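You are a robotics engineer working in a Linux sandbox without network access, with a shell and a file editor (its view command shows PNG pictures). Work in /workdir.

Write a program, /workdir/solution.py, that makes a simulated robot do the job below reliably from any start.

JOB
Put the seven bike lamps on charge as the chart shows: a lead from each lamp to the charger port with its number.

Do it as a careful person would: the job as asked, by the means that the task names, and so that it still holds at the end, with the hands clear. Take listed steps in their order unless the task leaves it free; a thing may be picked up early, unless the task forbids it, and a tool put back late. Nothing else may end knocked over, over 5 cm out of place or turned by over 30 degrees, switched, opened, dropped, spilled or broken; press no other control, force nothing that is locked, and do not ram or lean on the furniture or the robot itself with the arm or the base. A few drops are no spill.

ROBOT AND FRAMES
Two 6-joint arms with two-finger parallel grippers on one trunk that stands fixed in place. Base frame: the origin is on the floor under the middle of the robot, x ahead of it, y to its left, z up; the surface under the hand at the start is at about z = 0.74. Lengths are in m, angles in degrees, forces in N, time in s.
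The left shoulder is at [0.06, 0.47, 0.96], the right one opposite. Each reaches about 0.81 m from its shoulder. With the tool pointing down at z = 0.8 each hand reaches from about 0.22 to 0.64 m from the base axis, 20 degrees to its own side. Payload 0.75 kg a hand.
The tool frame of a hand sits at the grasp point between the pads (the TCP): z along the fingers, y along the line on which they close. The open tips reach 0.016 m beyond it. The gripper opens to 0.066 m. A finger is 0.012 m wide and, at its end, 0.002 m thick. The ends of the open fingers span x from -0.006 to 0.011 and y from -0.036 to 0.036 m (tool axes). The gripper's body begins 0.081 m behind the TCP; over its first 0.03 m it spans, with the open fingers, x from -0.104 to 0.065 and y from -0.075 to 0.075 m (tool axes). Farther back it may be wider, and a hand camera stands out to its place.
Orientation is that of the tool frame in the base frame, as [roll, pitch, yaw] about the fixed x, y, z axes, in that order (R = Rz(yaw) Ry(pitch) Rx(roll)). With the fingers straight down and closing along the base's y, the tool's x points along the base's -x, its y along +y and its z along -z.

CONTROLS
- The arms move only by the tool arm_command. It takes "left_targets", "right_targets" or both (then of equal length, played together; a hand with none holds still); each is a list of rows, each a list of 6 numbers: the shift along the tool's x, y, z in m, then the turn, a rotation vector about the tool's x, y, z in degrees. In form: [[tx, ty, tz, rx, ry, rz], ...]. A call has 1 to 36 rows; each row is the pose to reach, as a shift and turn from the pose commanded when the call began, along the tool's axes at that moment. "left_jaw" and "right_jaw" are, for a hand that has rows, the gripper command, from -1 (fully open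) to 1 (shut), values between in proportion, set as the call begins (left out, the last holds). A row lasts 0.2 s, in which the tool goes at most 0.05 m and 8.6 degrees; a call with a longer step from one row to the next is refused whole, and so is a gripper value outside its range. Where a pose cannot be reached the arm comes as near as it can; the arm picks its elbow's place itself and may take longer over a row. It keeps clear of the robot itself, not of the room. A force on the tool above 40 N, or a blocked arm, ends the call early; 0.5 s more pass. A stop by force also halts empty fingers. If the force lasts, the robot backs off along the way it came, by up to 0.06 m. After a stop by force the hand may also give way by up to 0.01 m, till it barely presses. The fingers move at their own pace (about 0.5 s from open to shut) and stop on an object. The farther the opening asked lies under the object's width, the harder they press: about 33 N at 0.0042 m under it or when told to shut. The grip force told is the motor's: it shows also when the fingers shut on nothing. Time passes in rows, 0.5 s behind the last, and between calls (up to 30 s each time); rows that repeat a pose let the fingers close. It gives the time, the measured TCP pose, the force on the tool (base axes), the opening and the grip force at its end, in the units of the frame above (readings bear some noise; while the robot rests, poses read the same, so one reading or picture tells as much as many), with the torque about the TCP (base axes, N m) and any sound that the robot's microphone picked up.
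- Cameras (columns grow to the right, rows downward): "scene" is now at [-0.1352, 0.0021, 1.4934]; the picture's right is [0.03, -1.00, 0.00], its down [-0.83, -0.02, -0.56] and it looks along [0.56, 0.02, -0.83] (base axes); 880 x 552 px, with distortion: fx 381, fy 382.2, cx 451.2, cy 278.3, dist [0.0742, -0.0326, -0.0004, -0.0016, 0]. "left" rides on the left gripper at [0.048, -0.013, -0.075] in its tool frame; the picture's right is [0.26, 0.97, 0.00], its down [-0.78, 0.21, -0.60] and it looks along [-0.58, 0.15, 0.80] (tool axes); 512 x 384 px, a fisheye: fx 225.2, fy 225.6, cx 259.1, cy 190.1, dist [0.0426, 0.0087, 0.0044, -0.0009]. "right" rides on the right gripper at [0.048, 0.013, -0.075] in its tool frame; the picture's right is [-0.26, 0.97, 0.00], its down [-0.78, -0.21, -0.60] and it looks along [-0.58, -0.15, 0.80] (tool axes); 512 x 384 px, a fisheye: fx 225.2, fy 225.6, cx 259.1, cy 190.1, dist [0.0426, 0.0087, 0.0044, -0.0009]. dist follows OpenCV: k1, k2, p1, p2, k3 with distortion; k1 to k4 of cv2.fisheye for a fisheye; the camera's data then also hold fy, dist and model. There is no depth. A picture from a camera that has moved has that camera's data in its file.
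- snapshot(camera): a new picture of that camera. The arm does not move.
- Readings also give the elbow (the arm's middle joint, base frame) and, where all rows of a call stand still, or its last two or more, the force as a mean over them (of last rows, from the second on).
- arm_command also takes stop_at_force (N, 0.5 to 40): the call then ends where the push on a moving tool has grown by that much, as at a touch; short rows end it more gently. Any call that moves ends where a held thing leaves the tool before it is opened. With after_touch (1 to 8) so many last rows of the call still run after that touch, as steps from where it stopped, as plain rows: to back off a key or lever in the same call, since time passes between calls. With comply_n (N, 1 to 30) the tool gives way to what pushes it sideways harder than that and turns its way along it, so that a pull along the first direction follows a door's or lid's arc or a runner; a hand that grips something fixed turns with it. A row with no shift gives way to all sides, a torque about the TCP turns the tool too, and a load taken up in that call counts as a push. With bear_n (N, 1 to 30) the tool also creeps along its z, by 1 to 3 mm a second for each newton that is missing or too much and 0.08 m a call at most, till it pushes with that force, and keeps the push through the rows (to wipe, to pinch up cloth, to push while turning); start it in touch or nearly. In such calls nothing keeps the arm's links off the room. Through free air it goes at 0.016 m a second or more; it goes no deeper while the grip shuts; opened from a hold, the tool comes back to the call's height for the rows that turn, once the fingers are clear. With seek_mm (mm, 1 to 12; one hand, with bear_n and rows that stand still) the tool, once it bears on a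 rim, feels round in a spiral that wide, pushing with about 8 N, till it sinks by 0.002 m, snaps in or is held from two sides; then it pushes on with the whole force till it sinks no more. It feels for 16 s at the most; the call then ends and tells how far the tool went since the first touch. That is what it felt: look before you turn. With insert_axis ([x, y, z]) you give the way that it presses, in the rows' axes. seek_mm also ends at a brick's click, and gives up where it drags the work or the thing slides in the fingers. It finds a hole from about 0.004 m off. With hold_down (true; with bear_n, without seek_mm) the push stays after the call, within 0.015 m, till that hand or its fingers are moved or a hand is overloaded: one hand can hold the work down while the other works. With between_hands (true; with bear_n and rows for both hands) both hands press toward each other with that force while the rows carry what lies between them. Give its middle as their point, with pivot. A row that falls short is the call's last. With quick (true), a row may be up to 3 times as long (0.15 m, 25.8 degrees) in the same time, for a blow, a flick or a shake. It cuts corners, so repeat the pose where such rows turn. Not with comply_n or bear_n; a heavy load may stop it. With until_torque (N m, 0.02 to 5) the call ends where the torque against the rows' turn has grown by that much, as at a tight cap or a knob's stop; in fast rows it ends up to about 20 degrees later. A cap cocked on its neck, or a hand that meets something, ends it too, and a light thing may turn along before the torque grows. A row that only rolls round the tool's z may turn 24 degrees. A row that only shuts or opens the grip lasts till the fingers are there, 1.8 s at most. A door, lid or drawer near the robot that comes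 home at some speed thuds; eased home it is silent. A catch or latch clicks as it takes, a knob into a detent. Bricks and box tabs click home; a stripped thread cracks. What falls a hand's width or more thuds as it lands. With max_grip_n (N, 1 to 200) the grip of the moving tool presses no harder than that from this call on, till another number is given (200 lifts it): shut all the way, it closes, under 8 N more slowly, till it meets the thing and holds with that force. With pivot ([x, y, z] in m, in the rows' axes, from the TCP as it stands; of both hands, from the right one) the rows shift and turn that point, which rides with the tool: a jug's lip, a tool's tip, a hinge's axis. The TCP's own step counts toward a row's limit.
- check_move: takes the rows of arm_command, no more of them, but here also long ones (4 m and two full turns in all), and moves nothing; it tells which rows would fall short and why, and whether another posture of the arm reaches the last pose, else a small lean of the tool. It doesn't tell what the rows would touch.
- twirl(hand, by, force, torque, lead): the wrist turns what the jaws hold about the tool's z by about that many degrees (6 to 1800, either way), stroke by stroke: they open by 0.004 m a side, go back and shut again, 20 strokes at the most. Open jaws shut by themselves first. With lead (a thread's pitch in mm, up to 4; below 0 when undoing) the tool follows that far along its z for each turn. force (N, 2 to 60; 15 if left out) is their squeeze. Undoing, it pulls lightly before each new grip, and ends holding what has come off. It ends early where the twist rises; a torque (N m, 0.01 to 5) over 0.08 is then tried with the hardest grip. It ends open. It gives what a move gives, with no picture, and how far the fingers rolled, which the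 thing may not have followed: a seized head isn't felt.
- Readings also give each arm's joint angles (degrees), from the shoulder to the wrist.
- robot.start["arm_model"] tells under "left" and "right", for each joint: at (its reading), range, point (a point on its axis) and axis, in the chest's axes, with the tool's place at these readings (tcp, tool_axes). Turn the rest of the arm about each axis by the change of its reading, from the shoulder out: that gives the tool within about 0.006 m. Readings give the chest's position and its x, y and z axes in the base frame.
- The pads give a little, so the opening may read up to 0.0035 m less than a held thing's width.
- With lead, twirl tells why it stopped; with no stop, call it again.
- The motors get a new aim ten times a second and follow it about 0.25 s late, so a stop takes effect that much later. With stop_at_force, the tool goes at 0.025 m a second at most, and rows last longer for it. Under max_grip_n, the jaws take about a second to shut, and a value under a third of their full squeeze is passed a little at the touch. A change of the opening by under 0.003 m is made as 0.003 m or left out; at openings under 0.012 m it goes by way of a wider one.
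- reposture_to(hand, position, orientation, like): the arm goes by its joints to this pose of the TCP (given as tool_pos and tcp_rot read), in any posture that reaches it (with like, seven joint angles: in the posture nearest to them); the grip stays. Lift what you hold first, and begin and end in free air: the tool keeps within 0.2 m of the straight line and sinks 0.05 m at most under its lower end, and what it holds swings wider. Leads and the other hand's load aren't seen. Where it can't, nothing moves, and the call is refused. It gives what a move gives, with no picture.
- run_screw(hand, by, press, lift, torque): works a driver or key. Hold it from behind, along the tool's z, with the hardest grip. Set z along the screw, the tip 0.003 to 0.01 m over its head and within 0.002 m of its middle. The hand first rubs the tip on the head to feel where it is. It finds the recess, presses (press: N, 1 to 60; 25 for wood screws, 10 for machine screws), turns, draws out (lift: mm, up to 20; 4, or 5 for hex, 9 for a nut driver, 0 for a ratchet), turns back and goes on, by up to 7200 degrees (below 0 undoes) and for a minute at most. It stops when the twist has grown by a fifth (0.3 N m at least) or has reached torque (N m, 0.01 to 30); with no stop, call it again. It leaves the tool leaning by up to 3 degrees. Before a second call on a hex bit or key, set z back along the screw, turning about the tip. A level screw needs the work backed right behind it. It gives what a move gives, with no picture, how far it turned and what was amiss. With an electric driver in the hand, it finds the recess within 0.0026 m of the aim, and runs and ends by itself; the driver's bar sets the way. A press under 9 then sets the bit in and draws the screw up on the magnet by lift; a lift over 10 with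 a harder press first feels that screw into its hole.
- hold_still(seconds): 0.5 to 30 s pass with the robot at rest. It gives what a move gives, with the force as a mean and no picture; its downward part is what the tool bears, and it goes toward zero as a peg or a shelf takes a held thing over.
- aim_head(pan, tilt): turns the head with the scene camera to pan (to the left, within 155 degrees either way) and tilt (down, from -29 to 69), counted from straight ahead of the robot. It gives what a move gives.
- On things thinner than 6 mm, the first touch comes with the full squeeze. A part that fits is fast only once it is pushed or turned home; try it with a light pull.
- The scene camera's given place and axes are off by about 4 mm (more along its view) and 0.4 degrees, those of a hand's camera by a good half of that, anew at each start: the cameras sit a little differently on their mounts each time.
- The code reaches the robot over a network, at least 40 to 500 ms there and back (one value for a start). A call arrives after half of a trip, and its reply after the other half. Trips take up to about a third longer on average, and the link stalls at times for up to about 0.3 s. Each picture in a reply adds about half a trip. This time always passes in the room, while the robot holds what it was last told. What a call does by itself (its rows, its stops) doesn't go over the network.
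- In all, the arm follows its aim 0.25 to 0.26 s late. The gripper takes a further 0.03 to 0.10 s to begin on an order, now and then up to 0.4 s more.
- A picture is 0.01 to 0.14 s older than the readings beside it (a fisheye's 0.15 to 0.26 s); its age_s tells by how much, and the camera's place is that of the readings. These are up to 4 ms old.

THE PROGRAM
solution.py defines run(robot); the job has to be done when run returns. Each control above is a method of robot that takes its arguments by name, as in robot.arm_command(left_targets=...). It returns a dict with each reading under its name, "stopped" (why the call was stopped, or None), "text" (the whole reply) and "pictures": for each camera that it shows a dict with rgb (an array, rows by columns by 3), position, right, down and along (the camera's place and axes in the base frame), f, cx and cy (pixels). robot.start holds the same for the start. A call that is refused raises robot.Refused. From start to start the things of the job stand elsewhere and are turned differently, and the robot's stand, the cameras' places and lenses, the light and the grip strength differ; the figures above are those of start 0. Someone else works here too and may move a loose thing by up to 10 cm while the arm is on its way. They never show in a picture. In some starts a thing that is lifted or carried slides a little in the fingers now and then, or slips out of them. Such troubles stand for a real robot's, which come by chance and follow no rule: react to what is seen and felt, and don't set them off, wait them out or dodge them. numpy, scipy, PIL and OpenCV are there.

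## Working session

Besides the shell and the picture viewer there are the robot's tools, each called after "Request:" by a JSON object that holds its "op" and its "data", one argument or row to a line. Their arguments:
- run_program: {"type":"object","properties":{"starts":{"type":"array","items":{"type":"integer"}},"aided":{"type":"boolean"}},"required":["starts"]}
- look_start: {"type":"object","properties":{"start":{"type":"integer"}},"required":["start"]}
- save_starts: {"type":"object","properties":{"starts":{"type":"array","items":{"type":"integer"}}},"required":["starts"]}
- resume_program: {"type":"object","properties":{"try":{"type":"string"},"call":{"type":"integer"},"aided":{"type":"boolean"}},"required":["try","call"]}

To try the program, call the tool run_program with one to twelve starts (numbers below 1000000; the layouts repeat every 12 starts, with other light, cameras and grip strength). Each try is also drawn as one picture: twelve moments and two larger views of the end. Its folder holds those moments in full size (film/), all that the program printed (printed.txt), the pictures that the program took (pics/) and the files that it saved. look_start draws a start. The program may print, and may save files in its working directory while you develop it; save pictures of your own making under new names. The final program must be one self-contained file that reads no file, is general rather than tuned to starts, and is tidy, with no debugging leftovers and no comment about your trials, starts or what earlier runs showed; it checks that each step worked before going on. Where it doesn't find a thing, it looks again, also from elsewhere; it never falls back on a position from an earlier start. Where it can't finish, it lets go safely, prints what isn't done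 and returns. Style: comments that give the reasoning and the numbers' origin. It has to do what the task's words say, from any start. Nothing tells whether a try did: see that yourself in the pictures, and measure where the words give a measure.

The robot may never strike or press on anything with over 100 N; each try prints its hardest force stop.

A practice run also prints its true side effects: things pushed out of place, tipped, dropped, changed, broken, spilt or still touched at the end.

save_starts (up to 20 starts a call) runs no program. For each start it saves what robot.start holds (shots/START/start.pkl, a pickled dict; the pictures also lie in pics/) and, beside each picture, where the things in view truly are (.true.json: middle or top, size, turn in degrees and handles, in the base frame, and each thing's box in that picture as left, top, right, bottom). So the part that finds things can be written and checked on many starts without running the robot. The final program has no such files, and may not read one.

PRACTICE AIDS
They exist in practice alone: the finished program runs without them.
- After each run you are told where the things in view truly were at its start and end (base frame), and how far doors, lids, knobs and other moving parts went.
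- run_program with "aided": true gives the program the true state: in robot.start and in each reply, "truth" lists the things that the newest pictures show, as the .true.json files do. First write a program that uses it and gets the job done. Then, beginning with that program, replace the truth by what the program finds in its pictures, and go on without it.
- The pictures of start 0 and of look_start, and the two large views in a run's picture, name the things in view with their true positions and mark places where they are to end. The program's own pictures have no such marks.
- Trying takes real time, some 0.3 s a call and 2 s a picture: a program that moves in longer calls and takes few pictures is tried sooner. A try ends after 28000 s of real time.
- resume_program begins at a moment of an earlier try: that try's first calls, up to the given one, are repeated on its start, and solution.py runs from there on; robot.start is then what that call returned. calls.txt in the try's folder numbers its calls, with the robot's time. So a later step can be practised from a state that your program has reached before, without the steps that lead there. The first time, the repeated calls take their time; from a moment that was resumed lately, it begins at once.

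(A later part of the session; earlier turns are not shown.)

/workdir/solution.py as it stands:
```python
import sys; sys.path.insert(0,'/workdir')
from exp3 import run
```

View /tmp/a.png

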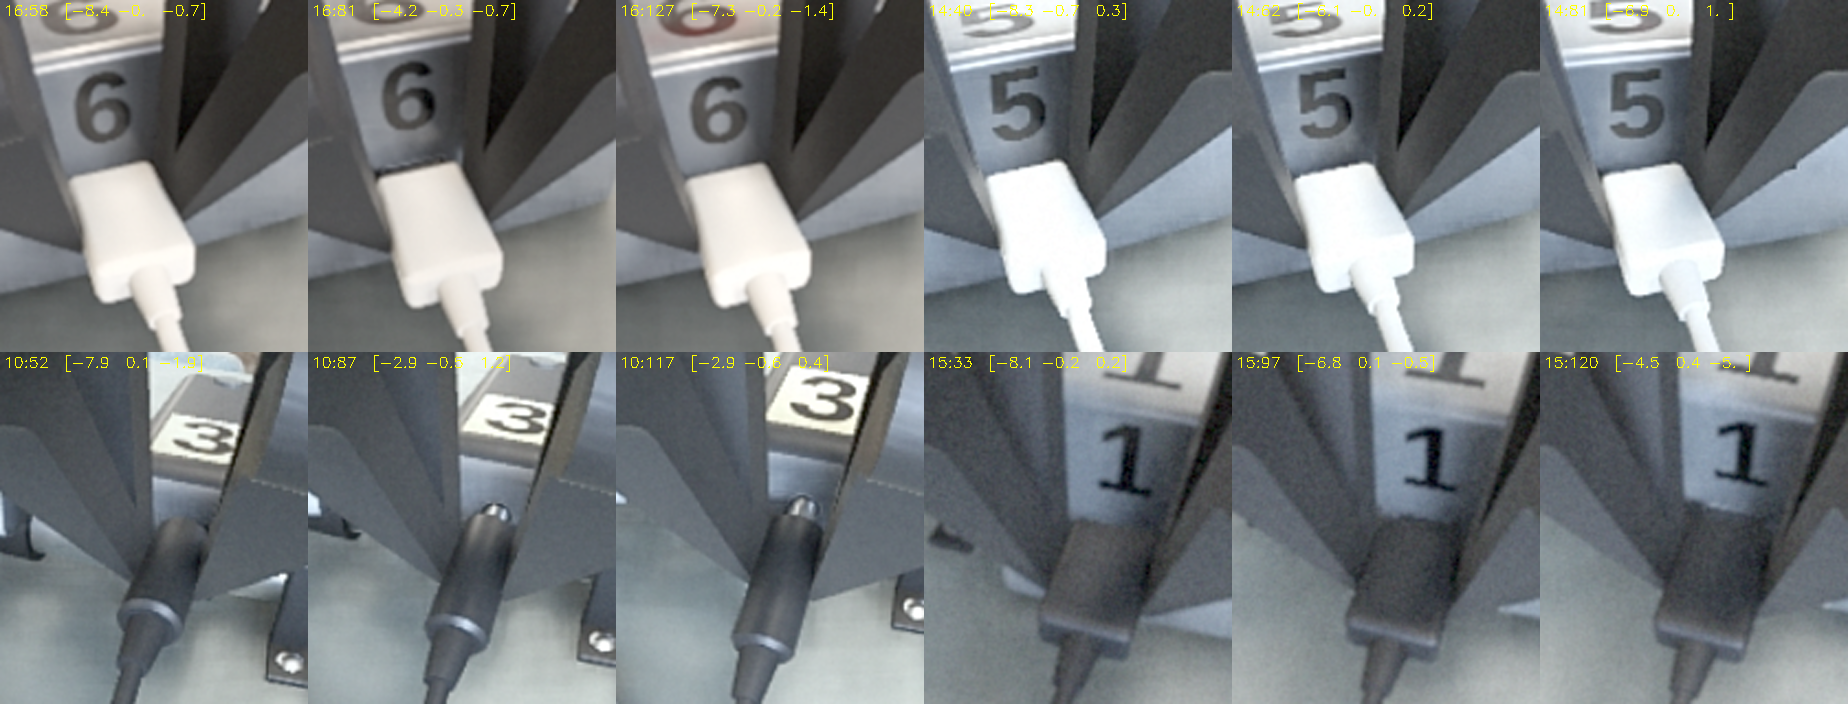

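```bash
cd /workdir
grep -vE 'held|creep|standoff|near|touch|push|STOP|calibrate' runs/012_start24/log.txt | sed -E 's/Grip\(toe=(np.float64\()?(-?[0-9.]{5})[0-9]*\)?, opening=([0-9.]{5})[0-9]*, lean=([0-9]+), backward=(.)[a-z]*\)/G(\2,\3,\4,\5)/; s/  +/ /g' | awk '$1>=149 && $1<=165 || $1>=250 && $1<=263 || $1>=337 && $1<=362 || $1>=451 && $1<=471 || $1>=880' | cut -c1-210 | head -120
```

```text
 149 spot 0.4913842882021747 [ 412. -136. 0.2]
 153 == connect small flat socket 11 attempt 1 t 308.1
 155 view right 0.412 -0.136 3 we(417,-226,22)0.91 be(405,39,-21)0.88 be(471,-156,30)0.86 st(434,-265,22)0.89 rd(388,1,-21)0.88 rd(494,-191,30)0.86 be(417,134,-10)0.79 st(424,-145,-21)0.82 rd(386,102,-13)0.83
 155 moved small flat [ 412. -136. 0.2] [ 423.9 -145. -21.3]
 155 lean 0.0 16
 157 hover right small flat G(0.006,0.027,16,F) match 0.97 [-3.4 1.1 -1. ] at [ 420.4 -143.8 -22.3] [4, 11, 12]
 157 clear [54.9 54.9 54.9 44.3 44.3 44.3 32.9 32.9 32.9] G(0.000,0.027,16,F)
 159 hover right small flat G(0.005,0.022,18,F) match 0.97 [-0.9 0.2 1. ] at [ 419.6 -143.6 -21.3] [4, 12]
 159 clear [38.6 38.6 38.6 25.9 25.9 25.9 29.9 29.9 29.9 11.1 11.1 11.1 5.7 5.7 5.7 1.2 1.2 1.2] G(-0.024,0.027,18,F)
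 162 take off [1.6 1.2 0.4] dz -0.9 gap 2.4
 162 spot 0.4491111165786916 [412. -88. 0.2]
 250 home 2 match 0.53 [0. 2.2 0.1]
 250 == connect round socket 10 attempt 0 t 503.9
 252 view left 0.386 0.103 5 rd(423,117,57)0.87 rd(417,310,34)0.71
 254 view left 0.316 0.103 13 we(411,225,2)0.94 st(425,190,-3)0.91 rd(423,118,57)0.88 be(393,345,38)0.79 rd(418,311,34)0.80 be(404,39,-23)0.74 rd(388,46,-103)0.61
 256 view left 0.386 0.193 5 we(411,225,1)0.95 st(425,189,-2)0.93 be(393,345,37)0.84 rd(417,310,33)0.87 rd(423,117,57)0.85 be(405,39,-22)0.71 rd(389,0,-26)0.64
 258 view left 0.386 0.013 12 st(425,190,-0)0.85 rd(423,118,57)0.86 we(411,225,1)0.80 rd(388,1,-22)0.81 be(394,43,-21)0.63
 258 moved round [385.7 102.5 -17.7] [423. 118. 57.5]
 258 lean 0.0 16
 260 hover left round G(0.006,0.025,16,F) match 0.81 [-0.6 -0.1 -1.3] at [422.4 117.9 56.2] [1, 8, 9, 16]
 260 clear [0. 0. 0. 0. 0. 0. 0. 0. 0.] G(0.006,0.025,16,F)
 263 take off [-0.9 -1.4 -0.1] dz 0.3 gap 10.1
 337 spot 0.8559659494950257 [364. 152. 0.2]
 341 == connect round socket 10 attempt 1 t 714.3
 343 view left 0.364 0.152 7 we(412,224,-0)0.95 st(425,190,-3)0.95 be(393,345,38)0.86 rd(389,1,-22)0.88 rd(418,311,33)0.87 rd(385,182,2)0.86 rd(353,183,-171)0.68
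 343 moved round [364. 152. 0.2] [385.4 182.3 1.7]
 343 lean 0.0 16
 345 hover left round G(0.006,0.025,16,F) match 0.63 [-0.7 0.2 1.7] at [384.7 182.6 3.4] [4, 10, 18, 19]
 345 clear [27.4 27.4 27.4 30.7 30.7 30.7 35. 35. 35. ] G(0.006,0.025,16,F)
 347 hover left round G(0.005,0.020,18,F) match 0.64 [ 0.4 0.1 -0.2] at [385.1 182.6 3.2] [4, 7, 9, 10, 18, 19]
 347 clear [27.8 27.8 27.8 20.1 20.1 20.1 39.3 39.3 39.3 14.4 14.4 14.4 92.6 92.6 92.6 89.7 89.7 89.7] G(0.016,0.025,18,F)
 350 take off [-1.1 -1.7 0.6] dz -0.2 gap 11.4
 350 spot 0.3875685605492617 [396. 136. 0.2]
 354 == connect round socket 10 attempt 2 t 735.6
 356 view left 0.396 0.136 8 we(416,226,-1)0.96 st(435,139,-10)0.95 be(393,345,38)0.86 be(397,31,8)0.83 rd(417,310,33)0.87 rd(389,-0,-17)0.87 rd(398,137,-9)0.85
 356 moved black wide [404.2 39.4 -22.6] [397.4 31.2 8. ]
 356 moved small flat [425.3 189.7 -2.6] [435.4 139.1 -9.7]
 356 lean 0.0 16
 358 hover left round G(0.006,0.025,16,F) match 0.69 [0. 0.3 1.5] at [398.4 137.2 -7.5] [0, 9, 14]
 358 clear [17.8 17.8 17.8 20.7 20.7 20.7 25.8 25.8 25.8] G(0.006,0.025,16,F)
 361 take off [-1.8 -0.8 1.1] dz -0.6 gap 10.6
 451 home 10 match 0.72 [-3. 1.7 0.1]
 451 == connect white wide socket 6 attempt 0 t 953.2
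 453 view left 0.424 0.246 3 we(425,247,22)0.92 be(393,345,38)0.87 be(397,30,-6)0.83 rd(424,318,44)0.88 rd(375,129,-10)0.79 rd(388,-1,-18)0.78 st(422,161,72)0.77
 453 moved small flat [408.9 169.2 62.3] [421.7 160.7 71.5]
 453 lean inf 12
 455 hover left white wide G(0.005,0.027,18,F) match 0.92 [-0.5 0.2 0.6] at [424.6 247.1 22.2] [0, 1, 8, 9, 14]
 455 clear [0. 0. 0. 0. 0. 0. 0. 0. 0. 0. 0. 0. 0.6 0.6 0.6 0. 0. 0. ] G(0.005,0.032,18,F)
 458 take off [ 6. 2. -6.] dz 3.9 gap 16.9
 458 spot 2.38634052846903 [316. -24. 0.2]
 462 == connect white wide socket 6 attempt 1 t 976.1
 464 view left 0.316 -0.024 10 we(316,-22,-57)0.92 be(397,31,-0)0.86 rd(391,-0,-13)0.85 rd(280,169,-122)0.61
 464 moved white wide [316. -24. 0.2] [315.8 -21.6 -57.1]
 464 lean 0.0 16
 467 hover right white wide G(0.006,0.032,16,F) match 0.95 [-2.2 0.8 3.3] at [313.6 -20.8 -53.8] [12, 13]
 467 clear [0. 0. 0. 0.5 0.5 0.5 1.3 1.3 1.3] G(0.006,0.032,16,F)
 470 take off [2.8 2.8 1. ] dz -1.8 gap 16.7
 920 spot 1.7554261334759382 [444. -88. 0.2]
 924 == connect white wide socket 6 attempt 8 t 2045.6
 926 view right 0.444 -0.088 4 we(446,-88,-0)0.93 we(416,-226,22)0.90 st(433,-265,22)0.90 be(405,23,-13)0.73 be(471,-156,31)0.63 st(468,92,128)0.66 rd(392,-3,-7)0.64
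 926 lean 0.0 16
 928 hover right white wide G(0.006,0.032,16,F) match 0.96 [ 0.5 -0.9 -0.1] at [446.8 -88.6 -0.1] [6, 20]
 928 clear [12.2 12.2 12.2 5.1 5.1 5.1 0.9 0.9 0.9] G(0.000,0.032,16,F)
 931 take off [ 1.1 2.1 -0.1] dz -0.2 gap 16.9
 954 home 6 match 0.73 [-12.4 1.1 0. ]
 954 == connect small flat socket 12 attempt 0 t 2108.7
 957 view left 0.422 0.161 6 rd(365,210,97)0.87 we(372,19,152)0.81 rd(368,-0,-180)0.76
 959 view left 0.352 0.161 6 st(474,90,133)0.93 be(339,199,88)0.83 we(373,19,157)0.83 rd(365,209,97)0.86 rd(371,-0,-179)0.71 be(384,129,-64)0.65 rd(382,2,-1)0.69 we(485,81,-29)0.61 rd(397,28,-96)0.64
 959 moved black wide [393.4 344.9 38. ] [339. 199.3 87.6]
 959 moved round [392.1 -3.1 -8.3] [ 368.1 -0.1 -179.5]
 959 moved round [424.2 318.2 43.7] [364.8 209.6 97.1]
 959 moved small flat [421.7 160.7 71.5] [474. 89.5 132.8]
 959 lean inf 12
 961 hover left small flat G(-0.005,0.022,18,T) match 0.77 [ 0.2 -1. -1.4] at [474.1 88.5 131.4] [3, 4, 16, 17, 18]
 961 clear [0. 0. 0. 0. 0. 0. 0. 0. 0. 0. 0. 0. 0.9 0.9 0.9 inf inf inf] G(-0.005,0.027,18,T)
 964 take off [-3. -3.3 -7. ] dz 7.5 gap 0.0
 966 == connect small flat socket 12 attempt 1 t 2131.4
 968 view left 0.454 0.088 9 st(475,95,128)0.93 be(471,-156,30)0.82 we(442,-190,-10)0.61
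 968 moved small flat [474.1 88.5 131.4] [474.6 95.1 128.3]
 968 lean inf 12
 970 hover left small flat G(-0.005,0.022,18,T) match 0.78 [ 1.4 -2.9 -2.8] at [476. 92.1 125.5] [3, 4, 16, 17, 18]
 970 clear [0. 0. 0. 0. 0. 0. 0. 0. 0. 0. 0. 0. inf 3.7 3.7 inf inf inf] G(-0.005,0.027,18,T)
 973 take off [-3.8 1. -7.2] dz 8.1 gap 0.0
 975 == connect small flat socket 12 attempt 2 t 2146.9
 977 view left 0.454 0.092 7 st(487,93,119)0.93 be(470,-156,30)0.82 we(440,-191,-10)0.62
 977 moved small flat [476. 92.1 125.5] [486.8 92.6 118.6]
 977 lean inf 12
```

```bash
cd /workdir && cat build.sh && wc -l src/*
```

```text
cd /workdir; cat src/[0-9]*.py > core.py; cp core.py solution.py
  126 src/1_geometry.py
   90 src/2_outlines.py
   90 src/3_station.py
  149 src/4_plugs.py
  115 src/5_model.py
  106 src/6_hand.py
   65 src/7_track.py
  418 src/8_job.py
 1159 total
```

```bash
cd /workdir && cat src/8_job.py
```

```text
# ---------------------------------------------------------------- the job
class GiveUp(Exception):
    pass

Grip = collections.namedtuple('Grip', 'toe opening lean backward')

def grip_pose(p, heading, grip):
    """The tool's pose with the fingers' heels level with the underside of a plug whose middle is over `p`."""
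    R = attitude(wrap(heading + 180 * grip.backward), grip.lean)
    toe = p + heading_vector(heading) * grip.toe
    return np.r_[(toe - R @ TOE)[:2], p[2] - (R @ HEEL)[2]], R

def on_table(place):
    return np.array([place[0], place[1], TABLE])

class Job:
    def __init__(self, robot):
        self.robot = robot
        self.hands = left, right = Hand(robot, 'left'), Hand(robot, 'right')
        self.leads, self.ports = [], None
        X, Y = np.meshgrid(np.arange(0.2, 0.6, 2 * MM), np.arange(-0.5, 0.55, 2 * MM), indexing='ij')
        self.floor, self.busy = np.stack([X, Y, np.full_like(X, TABLE + 2 * MM)], -1), np.full(X.shape, 0.08, np.float32)

    # ---- looking
    def plugs(self):
        return [plug for lead in self.leads for plug in lead]

    def seated(self):
        return [plug for plug in self.plugs() if plug.socket is not None]

    def seat(self, socket):
        """The pose of a plug's middle when it is home."""
        return self.station.world(MARKS[socket] - [BODY / 2 + 0.5 * MM, 0, 0]), self.station.R

    def use(self, hand):
        for other in self.hands:
            if other is not hand:
                other.park()
        return hand

    def look(self, hand, skip=(), least=1):
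        return hand.look(self.station, [plug.socket for plug in self.seated()] + list(skip), least)

    def find_station(self):
        for hand in self.hands:
            hand.park()
        for tilt in (None, 48, 62):
            if tilt:
                self.robot.aim_head(pan=0, tilt=tilt)
            self.station, score = find_station(Camera(self.robot.snapshot(camera='scene')['pictures']['scene']))
            log('station', self.station.origin * 1000, self.station.heading, score)  #DEV
            if score > 2.5:
                self.numbers = Numbers(self.station)
                return
        raise GiveUp('the charger and the lamps were not found')

    def calibrate(self, hand):
        """Learn this arm's errors from close views of the charger's and the lamps' marks."""
        self.use(hand)
        hand.model.see_fingers(Camera(self.robot.start['pictures'][hand.side]), self.robot.start[hand.side + '_finger_gap'])
        views = [(-0.05, 0.11, 0.115, -10, 40), (-0.055, 0.02, 0.085, -10, 42), (-0.03, 0.25, 0.13, 0, 12), (-0.07, 0.07, 0.12, -15, 38)]
        marks = 0
        for number, (x, y, z, heading, lean) in enumerate(views + views):
            hand.move((self.station.world([x, hand.sign * y, z]), attitude(self.station.heading + hand.sign * heading, lean)), gap=OPEN)
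            self.numbers.see(self.look(hand, least=2 if marks else 9))
            marks += len(hand.marks)
            log('calibrate', hand.side, len(hand.marks))  #DEV
            if number >= 2 and marks >= 28:
                return
        raise GiveUp(f'the {hand.side} hand could not make out the charger')

    def look_down(self, x, y, height=0.19):
        """A picture with the table's point (x, y) in the band that the fingers leave open, and the plugs in it."""
        def views(hand):
            for lean, aside in itertools.product((0, 6, 12, 18), np.arange(0, 0.3, 0.03)):
                R = attitude(-15 * hand.sign, lean)
                eye = np.array([x - (height + 0.075) * np.tan(np.radians(6.5 + lean)), y + hand.sign * aside, TABLE + height + 0.075])
                pose = eye - R @ hand.model.mount_p, R
                yield hand.strain(*pose) + lean / 10 + aside / 0.04 + 2.5 * hand.parked, hand, pose
        _, hand, pose = min((view for hand in self.hands for view in views(hand)), key=lambda view: view[0])
        self.use(hand).move(pose, gap=OPEN)
        camera = self.look(hand)
        self.numbers.see(camera)
        near = np.linalg.norm((self.floor - camera.p)[..., :2], axis=-1) < height + 0.075
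        self.busy = np.where(near & (camera.sample(self.floor, camera.clear) > 0.99), camera.sample(self.floor, clutter(camera)), self.busy)
        free = copy.copy(camera)
        for plug in self.seated():
            free.clear = free.clear * (1 - cover(camera, plug.kind.solids[:1], *self.seat(plug.socket), 1))
        found = find_plugs(free, self.station)
        log('view', hand.side, '%.3f %.3f' % (x, y), len(hand.marks), ' '.join('%s(%.0f,%.0f,%.0f)%.2f' % (k.name[0] + k.name[-1], p[0] * 1e3, p[1] * 1e3, p[2], c) for k, p, c in found if c > 0.6))  #DEV
        return free, found

    def sweep(self):
        """Viewpoints that between them show all of the table in front of the station."""
        x, y = self.station.origin[:2]
        return [(x - back, y + side * aside, height) for back, height, asides in ((0.15, 0.19, (0.07, 0.21, 0.35)), (0.07, 0.13, (0.05, 0.15, 0.25, 0.35)), (0.24, 0.19, (0.1, 0.3)))
                for side in (1, -1) for aside in asides]

    def survey(self):
        found = []
        for hand, asides in zip(self.hands[::-1], ((-0.29, -0.19, -0.06), (0.33, 0.21, 0.07))):
            self.calibrate(hand)
            for aside in asides:
                found += self.look_down(*self.station.world([-0.085, aside, 0])[:2])[1]
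        for view in self.sweep():
            if pair_up(distinct(found))[1]:
                break
            found += self.look_down(*view)[1]
        self.leads = pair_up(distinct(found))[0]
        for height in (0.15, 0.19):
            for lamp in self.numbers.read()[1]:
                self.look_down(*self.station.world(LAMPS[lamp] - [0.06, 0, 0])[:2], height)
        self.ports, doubtful = self.numbers.read()
        log('ports', self.ports + 1, 'leads', [(a.kind.name, a.place[:2] * 1000, b.place[:2] * 1000) for a, b in self.leads])  #DEV
        if doubtful:
            raise GiveUp("the lamps' numbers could not be read")

    def locate(self, plug):
        """Find a plug afresh, with all those of its kind that it could be taken for."""
        loose = [other for other in self.plugs() if other.socket is None]
        wanted = [other for other in loose if other.kind is plug.kind and np.linalg.norm(other.place[:2] - plug.place[:2]) < 0.17]
        x, y = plug.place[:2]
        x = min(x, self.station.origin[0] - 0.06)
        views = [(x, y, 0.19), (x - 0.07, y, 0.19), (x, y + 0.09, 0.14), (x, y - 0.09, 0.14)]
        views += sorted(self.sweep(), key=lambda view: np.hypot(view[0] - x, view[1] - y))
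        found, cameras = [], []
        for number, view in enumerate(views):
            camera, more = self.look_down(*view)
            found, cameras = distinct(found + more), cameras + [camera]
            matched = identify(loose, found, cameras)
            credits = {other: matched[other][1] if other in matched else 0 for other in wanted}
            if min(credits.values()) > (0.68 if number < 1 else 0.6) or (number >= 3 and credits[plug] > 0.55):
                break
        for other, (place, credit) in matched.items():
            if credit > 0.68 or other in wanted:
                if apart(place, other.place) > 0.006: log('   moved', other.kind.name, other.place * [1e3, 1e3, 1], place * [1e3, 1e3, 1])  #DEV
                other.place, other.dragged = place, False
        return plug in matched

    # ---- taking hold
    def blocked(self, p, R, opening):
        """Whether the gripper, coming down to this pose, would meet the station or a plug that is in it."""
        corners = [np.vstack([a, (a[:, None] + a[None]).reshape(-1, 3) / 2]) for a in finger_solids(opening)]
        body = np.array(list(itertools.product((-0.104, 0, 0.065), (-0.075, 0, 0.075), [-0.078])))
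        x, y, z = self.station.local(p + np.vstack(corners + [body]) @ R.T).T
        hit = (x > -3 * MM) & (z < 0.072)
        for plug in self.seated():
            hit |= (x > -0.042) & (np.abs(y - MARKS[plug.socket, 1]) < 0.011) & (z < MARKS[plug.socket, 2] + 0.008)
        return hit.any()

    def holding(self, socket, lean):
        """About the tool's pose when it holds a plug home in this socket."""
        p, _ = self.seat(socket)
        return grip_pose(p - 5 * MM * UP, self.station.heading, Grip(7 * MM, 0, lean, False))

    def hand_for(self, socket):
        return min(self.hands, key=lambda hand: min(hand.strain(*self.holding(socket, lean)) for lean in (14, 20, 26)))

    def lean_for(self, hand, kind, place, socket):
        """The cost and the lean of the best grip that serves both to take a plug from `place` and to put it in."""
        def cost(lean):
            opening = kind.width + 9 * MM
            p, R = grip_pose(on_table(place), place[2], Grip(5 * MM, opening, lean, False))
            total = ((lean - 16) / 9) ** 2 + 0.6 * hand.strain(p, R) + hand.strain(*self.holding(socket, lean))
            return total if np.isinf(total) or not self.blocked(p, R, opening) else np.inf
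        return min((cost(lean), lean) for lean in range(12, 29, 2))

    def hover(self, hand, plug, grip):
        """Look at a plug from just over it. Gives the picture, or None if the plug is no longer there."""
        p, R = grip_pose(on_table(plug.place), plug.place[2], grip)
        back = R[:, 0] * [1, 1, 0]
        self.use(hand).move((p + 0.085 * UP + 0.025 * back, R), (p + 0.03 * UP + 0.004 * back, R), gap=plug.kind.width + 14 * MM)
        camera = self.look(hand)
        place, match = max((fit_lying(camera, plug.kind, plug.place, (s * MM, s * MM, 2 * s), 9) for s in (1.5, 3.5)), key=lambda fit: fit[1])
        log('hover', hand.side, plug.kind.name, grip, 'match %.2f' % match, (place - plug.place) * [1e3, 1e3, 1], 'at', place * [1e3, 1e3, 1], hand.marks)  #DEV
        if match > 0.5:
            plug.place = place
            return camera
        self.rise(hand)

    def clearest(self, camera, plug, grips):
        """Of `grips` (best first) the one whose fingers come down clear of cables, and how much is still in their way."""
        p, R = lying(plug.kind, plug.place)
        others = clutter(camera) * (1 - cover(camera, plug.kind.solids + [plug.kind.nose, drum((-29, 5), (-42, 9))], p, R, 3))
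        def in_the_way(grip):
            along = grip.toe + np.arange(-1, 15) * MM * (1 if grip.backward else -1)
            across = np.arange(2 * MM, grip.opening / 2 + 3.5 * MM, MM)
            spots = np.array(list(itertools.product(along, np.r_[across, -across], (2 * MM, 6 * MM)))) - [0, 0, plug.kind.height / 2]
            if self.blocked(*grip_pose(on_table(plug.place), plug.place[2], grip), grip.opening):
                return np.inf
            return camera.sample((p + spots @ R.T)[None], others).sum() / 2
        amounts = np.array([in_the_way(grip) for grip in grips])
        best = np.argmin(np.maximum(amounts, 3) + 0.4 * np.arange(len(grips)))
        log('   clear', amounts, grips[best])  #DEV
        return grips[best], amounts[best]

    def take(self, hand, plug, grip):
        """Grip a plug and lift it. Gives its pose in tool axes, or None."""
        kind = plug.kind
        p, R = grip_pose(on_table(plug.place), plug.place[2], grip)
        hand.move((p + 0.014 * UP, R), gap=grip.opening, step=0.01)
        hand.move((p - 3 * MM * UP, R), step=0.005, free=False)
        hand.grip(0.0)
        at, axes = hand.pose()
        log('take', 'off', R.T @ (at - p) * 1000, 'dz %.1f' % ((at - p)[2] * 1000), 'gap %.1f' % (hand.gap() * 1000))  #DEV
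        on_body = abs(grip.toe - (5 * MM if not grip.backward else -5 * MM)) < 12 * MM
        if not (abs(hand.gap() - (kind.width - 1.2 * MM)) < 1.6 * MM if on_body else 1.5 * MM < hand.gap() < kind.width + MM):
            hand.grip(grip.opening)
            self.rise(hand)
            return None
        height = (at + axes @ HEEL)[2] - TABLE
        middle, facing = lying(kind, plug.place)
        held = axes.T @ (middle - at + UP * (height if height < 2 * MM else 0)) * [1, 0, 1]
        lean = np.degrees(np.arctan2(axes[2, 0], axes[2, 2])) % 360 - 180
        self.lifted = [(p + 0.012 * UP - 0.02 * facing[:, 0], R), (p + 0.085 * UP - 0.025 * facing[:, 0], R)]
        plug.partner.dragged = plug.dragged = True
        return held, attitude(180 * 0, lean).T @ turn('z', 180 * grip.backward)

    def rise(self, hand):
        p, R = hand.pose()
        hand.move((np.r_[p[:2], max(p[2], TABLE + 0.10)], R))

    def free_spot(self, hand, plug, grip, socket):
        """A clear place that `hand` can lay the plug at and from which it can best be put into `socket`."""
        busy = self.busy.copy()
        for other in self.plugs():
            if other is not plug and other.socket is None:
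                busy[np.linalg.norm(self.floor[..., :2] - other.place[:2], axis=-1) < 0.02] = 1
        busy[np.linalg.norm(self.floor[..., :2] - plug.place[:2], axis=-1) < 0.025] *= 0.4
        crowd = cv2.blur(busy, (17, 23)) + cv2.blur(busy, (31, 41))
        taker, anchor = self.hand_for(socket), plug.partner.place
        spots = []
        for i, j in itertools.product(range(50, 131, 8), range(30, 500, 8)):
            x, y = self.floor[i, j, :2]
            cost = 25 * crowd[i, j] + 8 * np.hypot(x - plug.place[0], y - plug.place[1]) + 60 * max(np.hypot(x - anchor[0], y - anchor[1]) - 0.28, 0)
            spots.append((cost + 60 * max(x - self.station.origin[0] + 0.08, 0), np.array([x, y, self.station.heading])))
        best = np.inf, plug.place
        for cost, place in sorted(spots, key=lambda spot: spot[0]):
            if cost >= best[0]:
                break
            cost += 0.5 * hand.strain(*grip_pose(on_table(place), place[2], grip))
            for swing in (0, 30, -30):
                if cost < best[0]:
                    cost += 0.6 * self.lean_for(taker, plug.kind, place + [0.01, 0, swing], socket)[0]
            if cost < best[0]:
                best = cost, place
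        log('spot', best[0], best[1] * [1e3, 1e3, 1])  #DEV
        return best[1]

    def lay_down(self, hand, plug, grip, socket, way=()):
        place = self.free_spot(hand, plug, grip, socket)
        p, R = grip_pose(on_table(place), place[2], grip)
        hand.move(*way, (p + 0.085 * UP, R), (p + 0.015 * UP, R), step=0.025)
        hand.move((p + MM * UP, R), step=0.006, free=False)
        hand.grip(plug.kind.width + 10 * MM)
        self.rise(hand)
        plug.place, plug.dragged = place, True

    def shift(self, plug, socket):
        """Move a plug that is out of its hand's reach, hemmed in or under a cable to a better place."""
        kind, options = plug.kind, []
        for hand, lean, backward in itertools.product(self.hands, (10, 18, 26, 34), (False, True)):
            for toe in (5 * MM, -14 * MM):
                grip = Grip(toe - 10 * MM * backward, kind.width + 9 * MM, lean, backward)
                p, R = grip_pose(on_table(plug.place), plug.place[2], grip)
                if not self.blocked(p, R, grip.opening):
                    options.append((hand.strain(p, R) + ((lean - 22) / 12) ** 2 + 3 * backward + 2 * (toe < 0), hand, grip))
        cost, hand, grip = min(options, key=lambda option: option[0], default=(np.inf, None, None))
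        if np.isinf(cost):
            raise GiveUp(f'a {kind.name} plug lies out of reach')
        camera = self.hover(hand, plug, grip)
        if camera is not None:
            grips = [grip._replace(toe=(toe - 10 * grip.backward) * MM, opening=kind.width + more * MM) for toe in (5, 11, -1, 16, -14, -24) for more in (14, 9, 5)]
            grip = self.clearest(camera, plug, grips)[0]
            if self.take(hand, plug, grip) is not None:
                self.lay_down(hand, plug, grip, socket, self.lifted)

    # ---- plugging in
    def sight(self, hand, plug, held, socket):
        """Where the plug sits in the fingers now, or None if it has left them."""
        camera = self.look(hand, skip=[socket] if self.miss(hand, plug, held, socket)[0] < 0.016 else []).placed(*hand.model.mount())
        if hand.gap() < plug.kind.width - 4 * MM:
            return None
        fit = fit_held(camera, plug.kind, held, [1.2, 0.3, 0.5, 2.5, 0.7])
        for spread in ([3, 0.3, 1.5, 7, 1], [6, 0.3, 3, 15, 1]):
            if fit[1] < 0.68:
                fit = max(fit, fit_held(camera, plug.kind, held, spread), key=lambda fit: fit[1])
        return fit[0] if fit[1] > 0.45 else None

    def miss(self, hand, plug, held, socket):
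        """From the plug's tip to the socket's mouth, in the station's axes."""
        p, R = hand.pose()
        return MARKS[socket] - self.station.local(p + R @ (held[0] + held[1] @ plug.kind.tip))

    def facing(self, plug, held, socket, back, up=0.0):
        """The tool's pose with the plug square to the station, its tip `back` from the socket."""
        R = self.station.R @ held[1].T
        return self.station.world(MARKS[socket] + [-back, 0, up]) - R @ (held[0] + held[1] @ plug.kind.tip), R

    def close_in(self, hand, plug, held, socket, stops):
        for back, gain in stops:
            miss = self.miss(hand, plug, held, socket)
            hand.creep(self.station.R @ np.r_[miss[0] - back, gain * miss[1:]])
            log('   creep', back, self.miss(hand, plug, held, socket) * 1000)  #DEV

    def insert(self, hand, plug, held, socket):
        """Carry the held plug to its socket and push it home. Gives whether it went in."""
        high = 0.095 - MARKS[socket, 2]
        hand.move(*self.lifted, self.facing(plug, held, socket, 0.055, high), self.facing(plug, held, socket, 0.045, 0.012), self.facing(plug, held, socket, 0.026), step=0.025)
        for attempt in range(6):
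            held = self.sight(hand, plug, held, socket)
            if held is None or np.isinf(hand.strain(*self.facing(plug, held, socket, 0))):
                return False
            log('standoff', attempt, self.miss(hand, plug, held, socket) * 1000, hand.marks)  #DEV
            hand.move(self.facing(plug, held, socket, 0.017), step=0.003)
            self.close_in(hand, plug, held, socket, ((0.011, 0.8), (0.007, 0.6), (0.0035, 0.5)))
            held = self.sight(hand, plug, held, socket)
            if held is None:
                return False
            miss = self.miss(hand, plug, held, socket)
            log('near', miss * 1000, hand.marks)  #DEV
            if np.abs(miss[1:]).max() < 1.5 * MM:
                self.close_in(hand, plug, held, socket, ((-0.002, 0.6),))
                self.sight(hand, plug, held, socket); log('touch', self.miss(hand, plug, held, socket) * 1000, hand.marks)  #DEV
                if self.push(hand, plug, held, socket):
                    return True
            hand.move(self.facing(plug, held, socket, 0.036, 0.004), step=0.01, free=False)
            hand.recover_aim()
            hand.move(self.facing(plug, held, socket, 0.026), step=0.004)
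        return False

    def push(self, hand, plug, held, socket):
        give = hand.yield_to(self.station.inward, held[0] + held[1] @ plug.kind.tip)
        for force, options in ((12, {'seek_mm': 3}), (20, {}), (30, {})):
            t0 = hand.reply['time']  #DEV
            axis = hand.model.tool(inverse(hand.side, *hand.aim))[1].T @ give / np.linalg.norm(give)
            reply = hand.send([hand.aim] * (3 if options else 15), bear_n=force, insert_axis=axis.tolist(), **options)
            depth = -self.miss(hand, plug, held, socket)[0]
            log('push', force, 'snap' if 'snap' in reply['text'] else 'NO', self.miss(hand, plug, held, socket) * 1000, reply.get('the %s tool went since the first touch' % hand.side), reply[hand.side + '_wrist_force'], '%.1fs' % (reply['time'] - t0))  #DEV
            if not reply['stopped']:
                hand.aim = hand.aim[0] + 4 * give, hand.aim[1]
            if 'snap' in reply['text']:
                return True
            if depth < 3 * MM:
                return False
        return depth > plug.kind.tongue - 2 * MM

    def home(self, camera, plug, socket):
        """How far the plug stands out from its seat, or None if the picture shows no plug there."""
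        p, R = self.seat(socket)
        x, match = fit_plug(camera, plug.kind, lambda x: (p + R @ x * MM, R), [0, 0, 0], [2.5, 1, 0.5], 9)
        log('home', socket, 'match %.2f' % match, x)  #DEV
        return -x[0] * MM if match > 0.5 else None

    def connect(self, plug, socket):
        kind, hand = plug.kind, self.hand_for(socket)
        for attempt in range(10):
            log('== connect', kind.name, 'socket', socket, 'attempt', attempt, 't', max(h.reply['time'] for h in self.hands))  #DEV
            if not self.locate(plug):
                raise GiveUp(f'a {kind.name} plug was not found again')
            cost, lean = self.lean_for(hand, kind, plug.place, socket)
            log('lean', cost, lean)  #DEV
            if cost > 12:
                self.shift(plug, socket)
                continue
            toe = 8 * MM - 0.025 * np.tan(np.radians(max(19 - lean, 0)))
            grips = [Grip(toe - back * MM, kind.width + more * MM, lean, False) for back in (0, 3, 6) for more in (14, 9, 5)]
            camera = self.hover(hand, plug, grips[0])
            if camera is None:
                continue
            grip, in_the_way = self.clearest(camera, plug, grips)
            if in_the_way > 15 and (attempt % 3 < 2 or np.isinf(in_the_way)):
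                self.shift(plug, socket)
                continue
            held = self.take(hand, plug, grip)
            if held is None:
                continue
            if not self.insert(hand, plug, held, socket):
                plug.place = np.r_[self.station.world(MARKS[socket] - [0.06, 0, 0])[:2], self.station.heading]
                p, R = hand.pose()
                self.lay_down(hand, plug, grip, socket, [(p - 0.03 * self.station.inward + 0.01 * UP, R)])
                continue
            hand.grip(kind.width + 7 * MM)
            p, R = hand.pose()
            hand.move((p + 0.02 * UP - 0.002 * self.station.inward, R), (p + 0.045 * UP, R), step=0.012)
            plug.place = np.r_[self.seat(socket)[0][:2], self.station.heading]
            out = self.home(self.look(hand, skip=[socket]), plug, socket)
            if out is not None:
                plug.socket = socket
                return
        raise GiveUp(f'a {kind.name} plug would not go in')

    def work(self):
        self.find_station()
        self.survey()
        lamps = {lamp: (lamp >= 4, self.seat(7 + lamp)[0][1], self.seat(port)[0][1]) for lamp, port in enumerate(self.ports)}
        waiting = list(self.leads)
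        while True:
            lead, lamp = plan(waiting, lamps)
            if lead is None:
                break
            ends = list(zip(lead, (self.ports[lamp], 7 + lamp)))
            for plug, socket in sorted(ends, key=lambda end: np.linalg.norm(end[0].place[:2] - self.seat(end[1])[0][:2])):
                self.connect(plug, socket)
            waiting.remove(lead)
            del lamps[lamp]

def run(robot):
    robot = dev.begin(robot)  #DEV
    job = Job(robot)
    try:
        job.work()
    except GiveUp as reason:
        print('Not done:', reason)
    print('seated', len(job.seated()))  #DEV
    for hand in job.hands:
        hand.park()
    robot.snapshot(camera='scene')  #DEV
```

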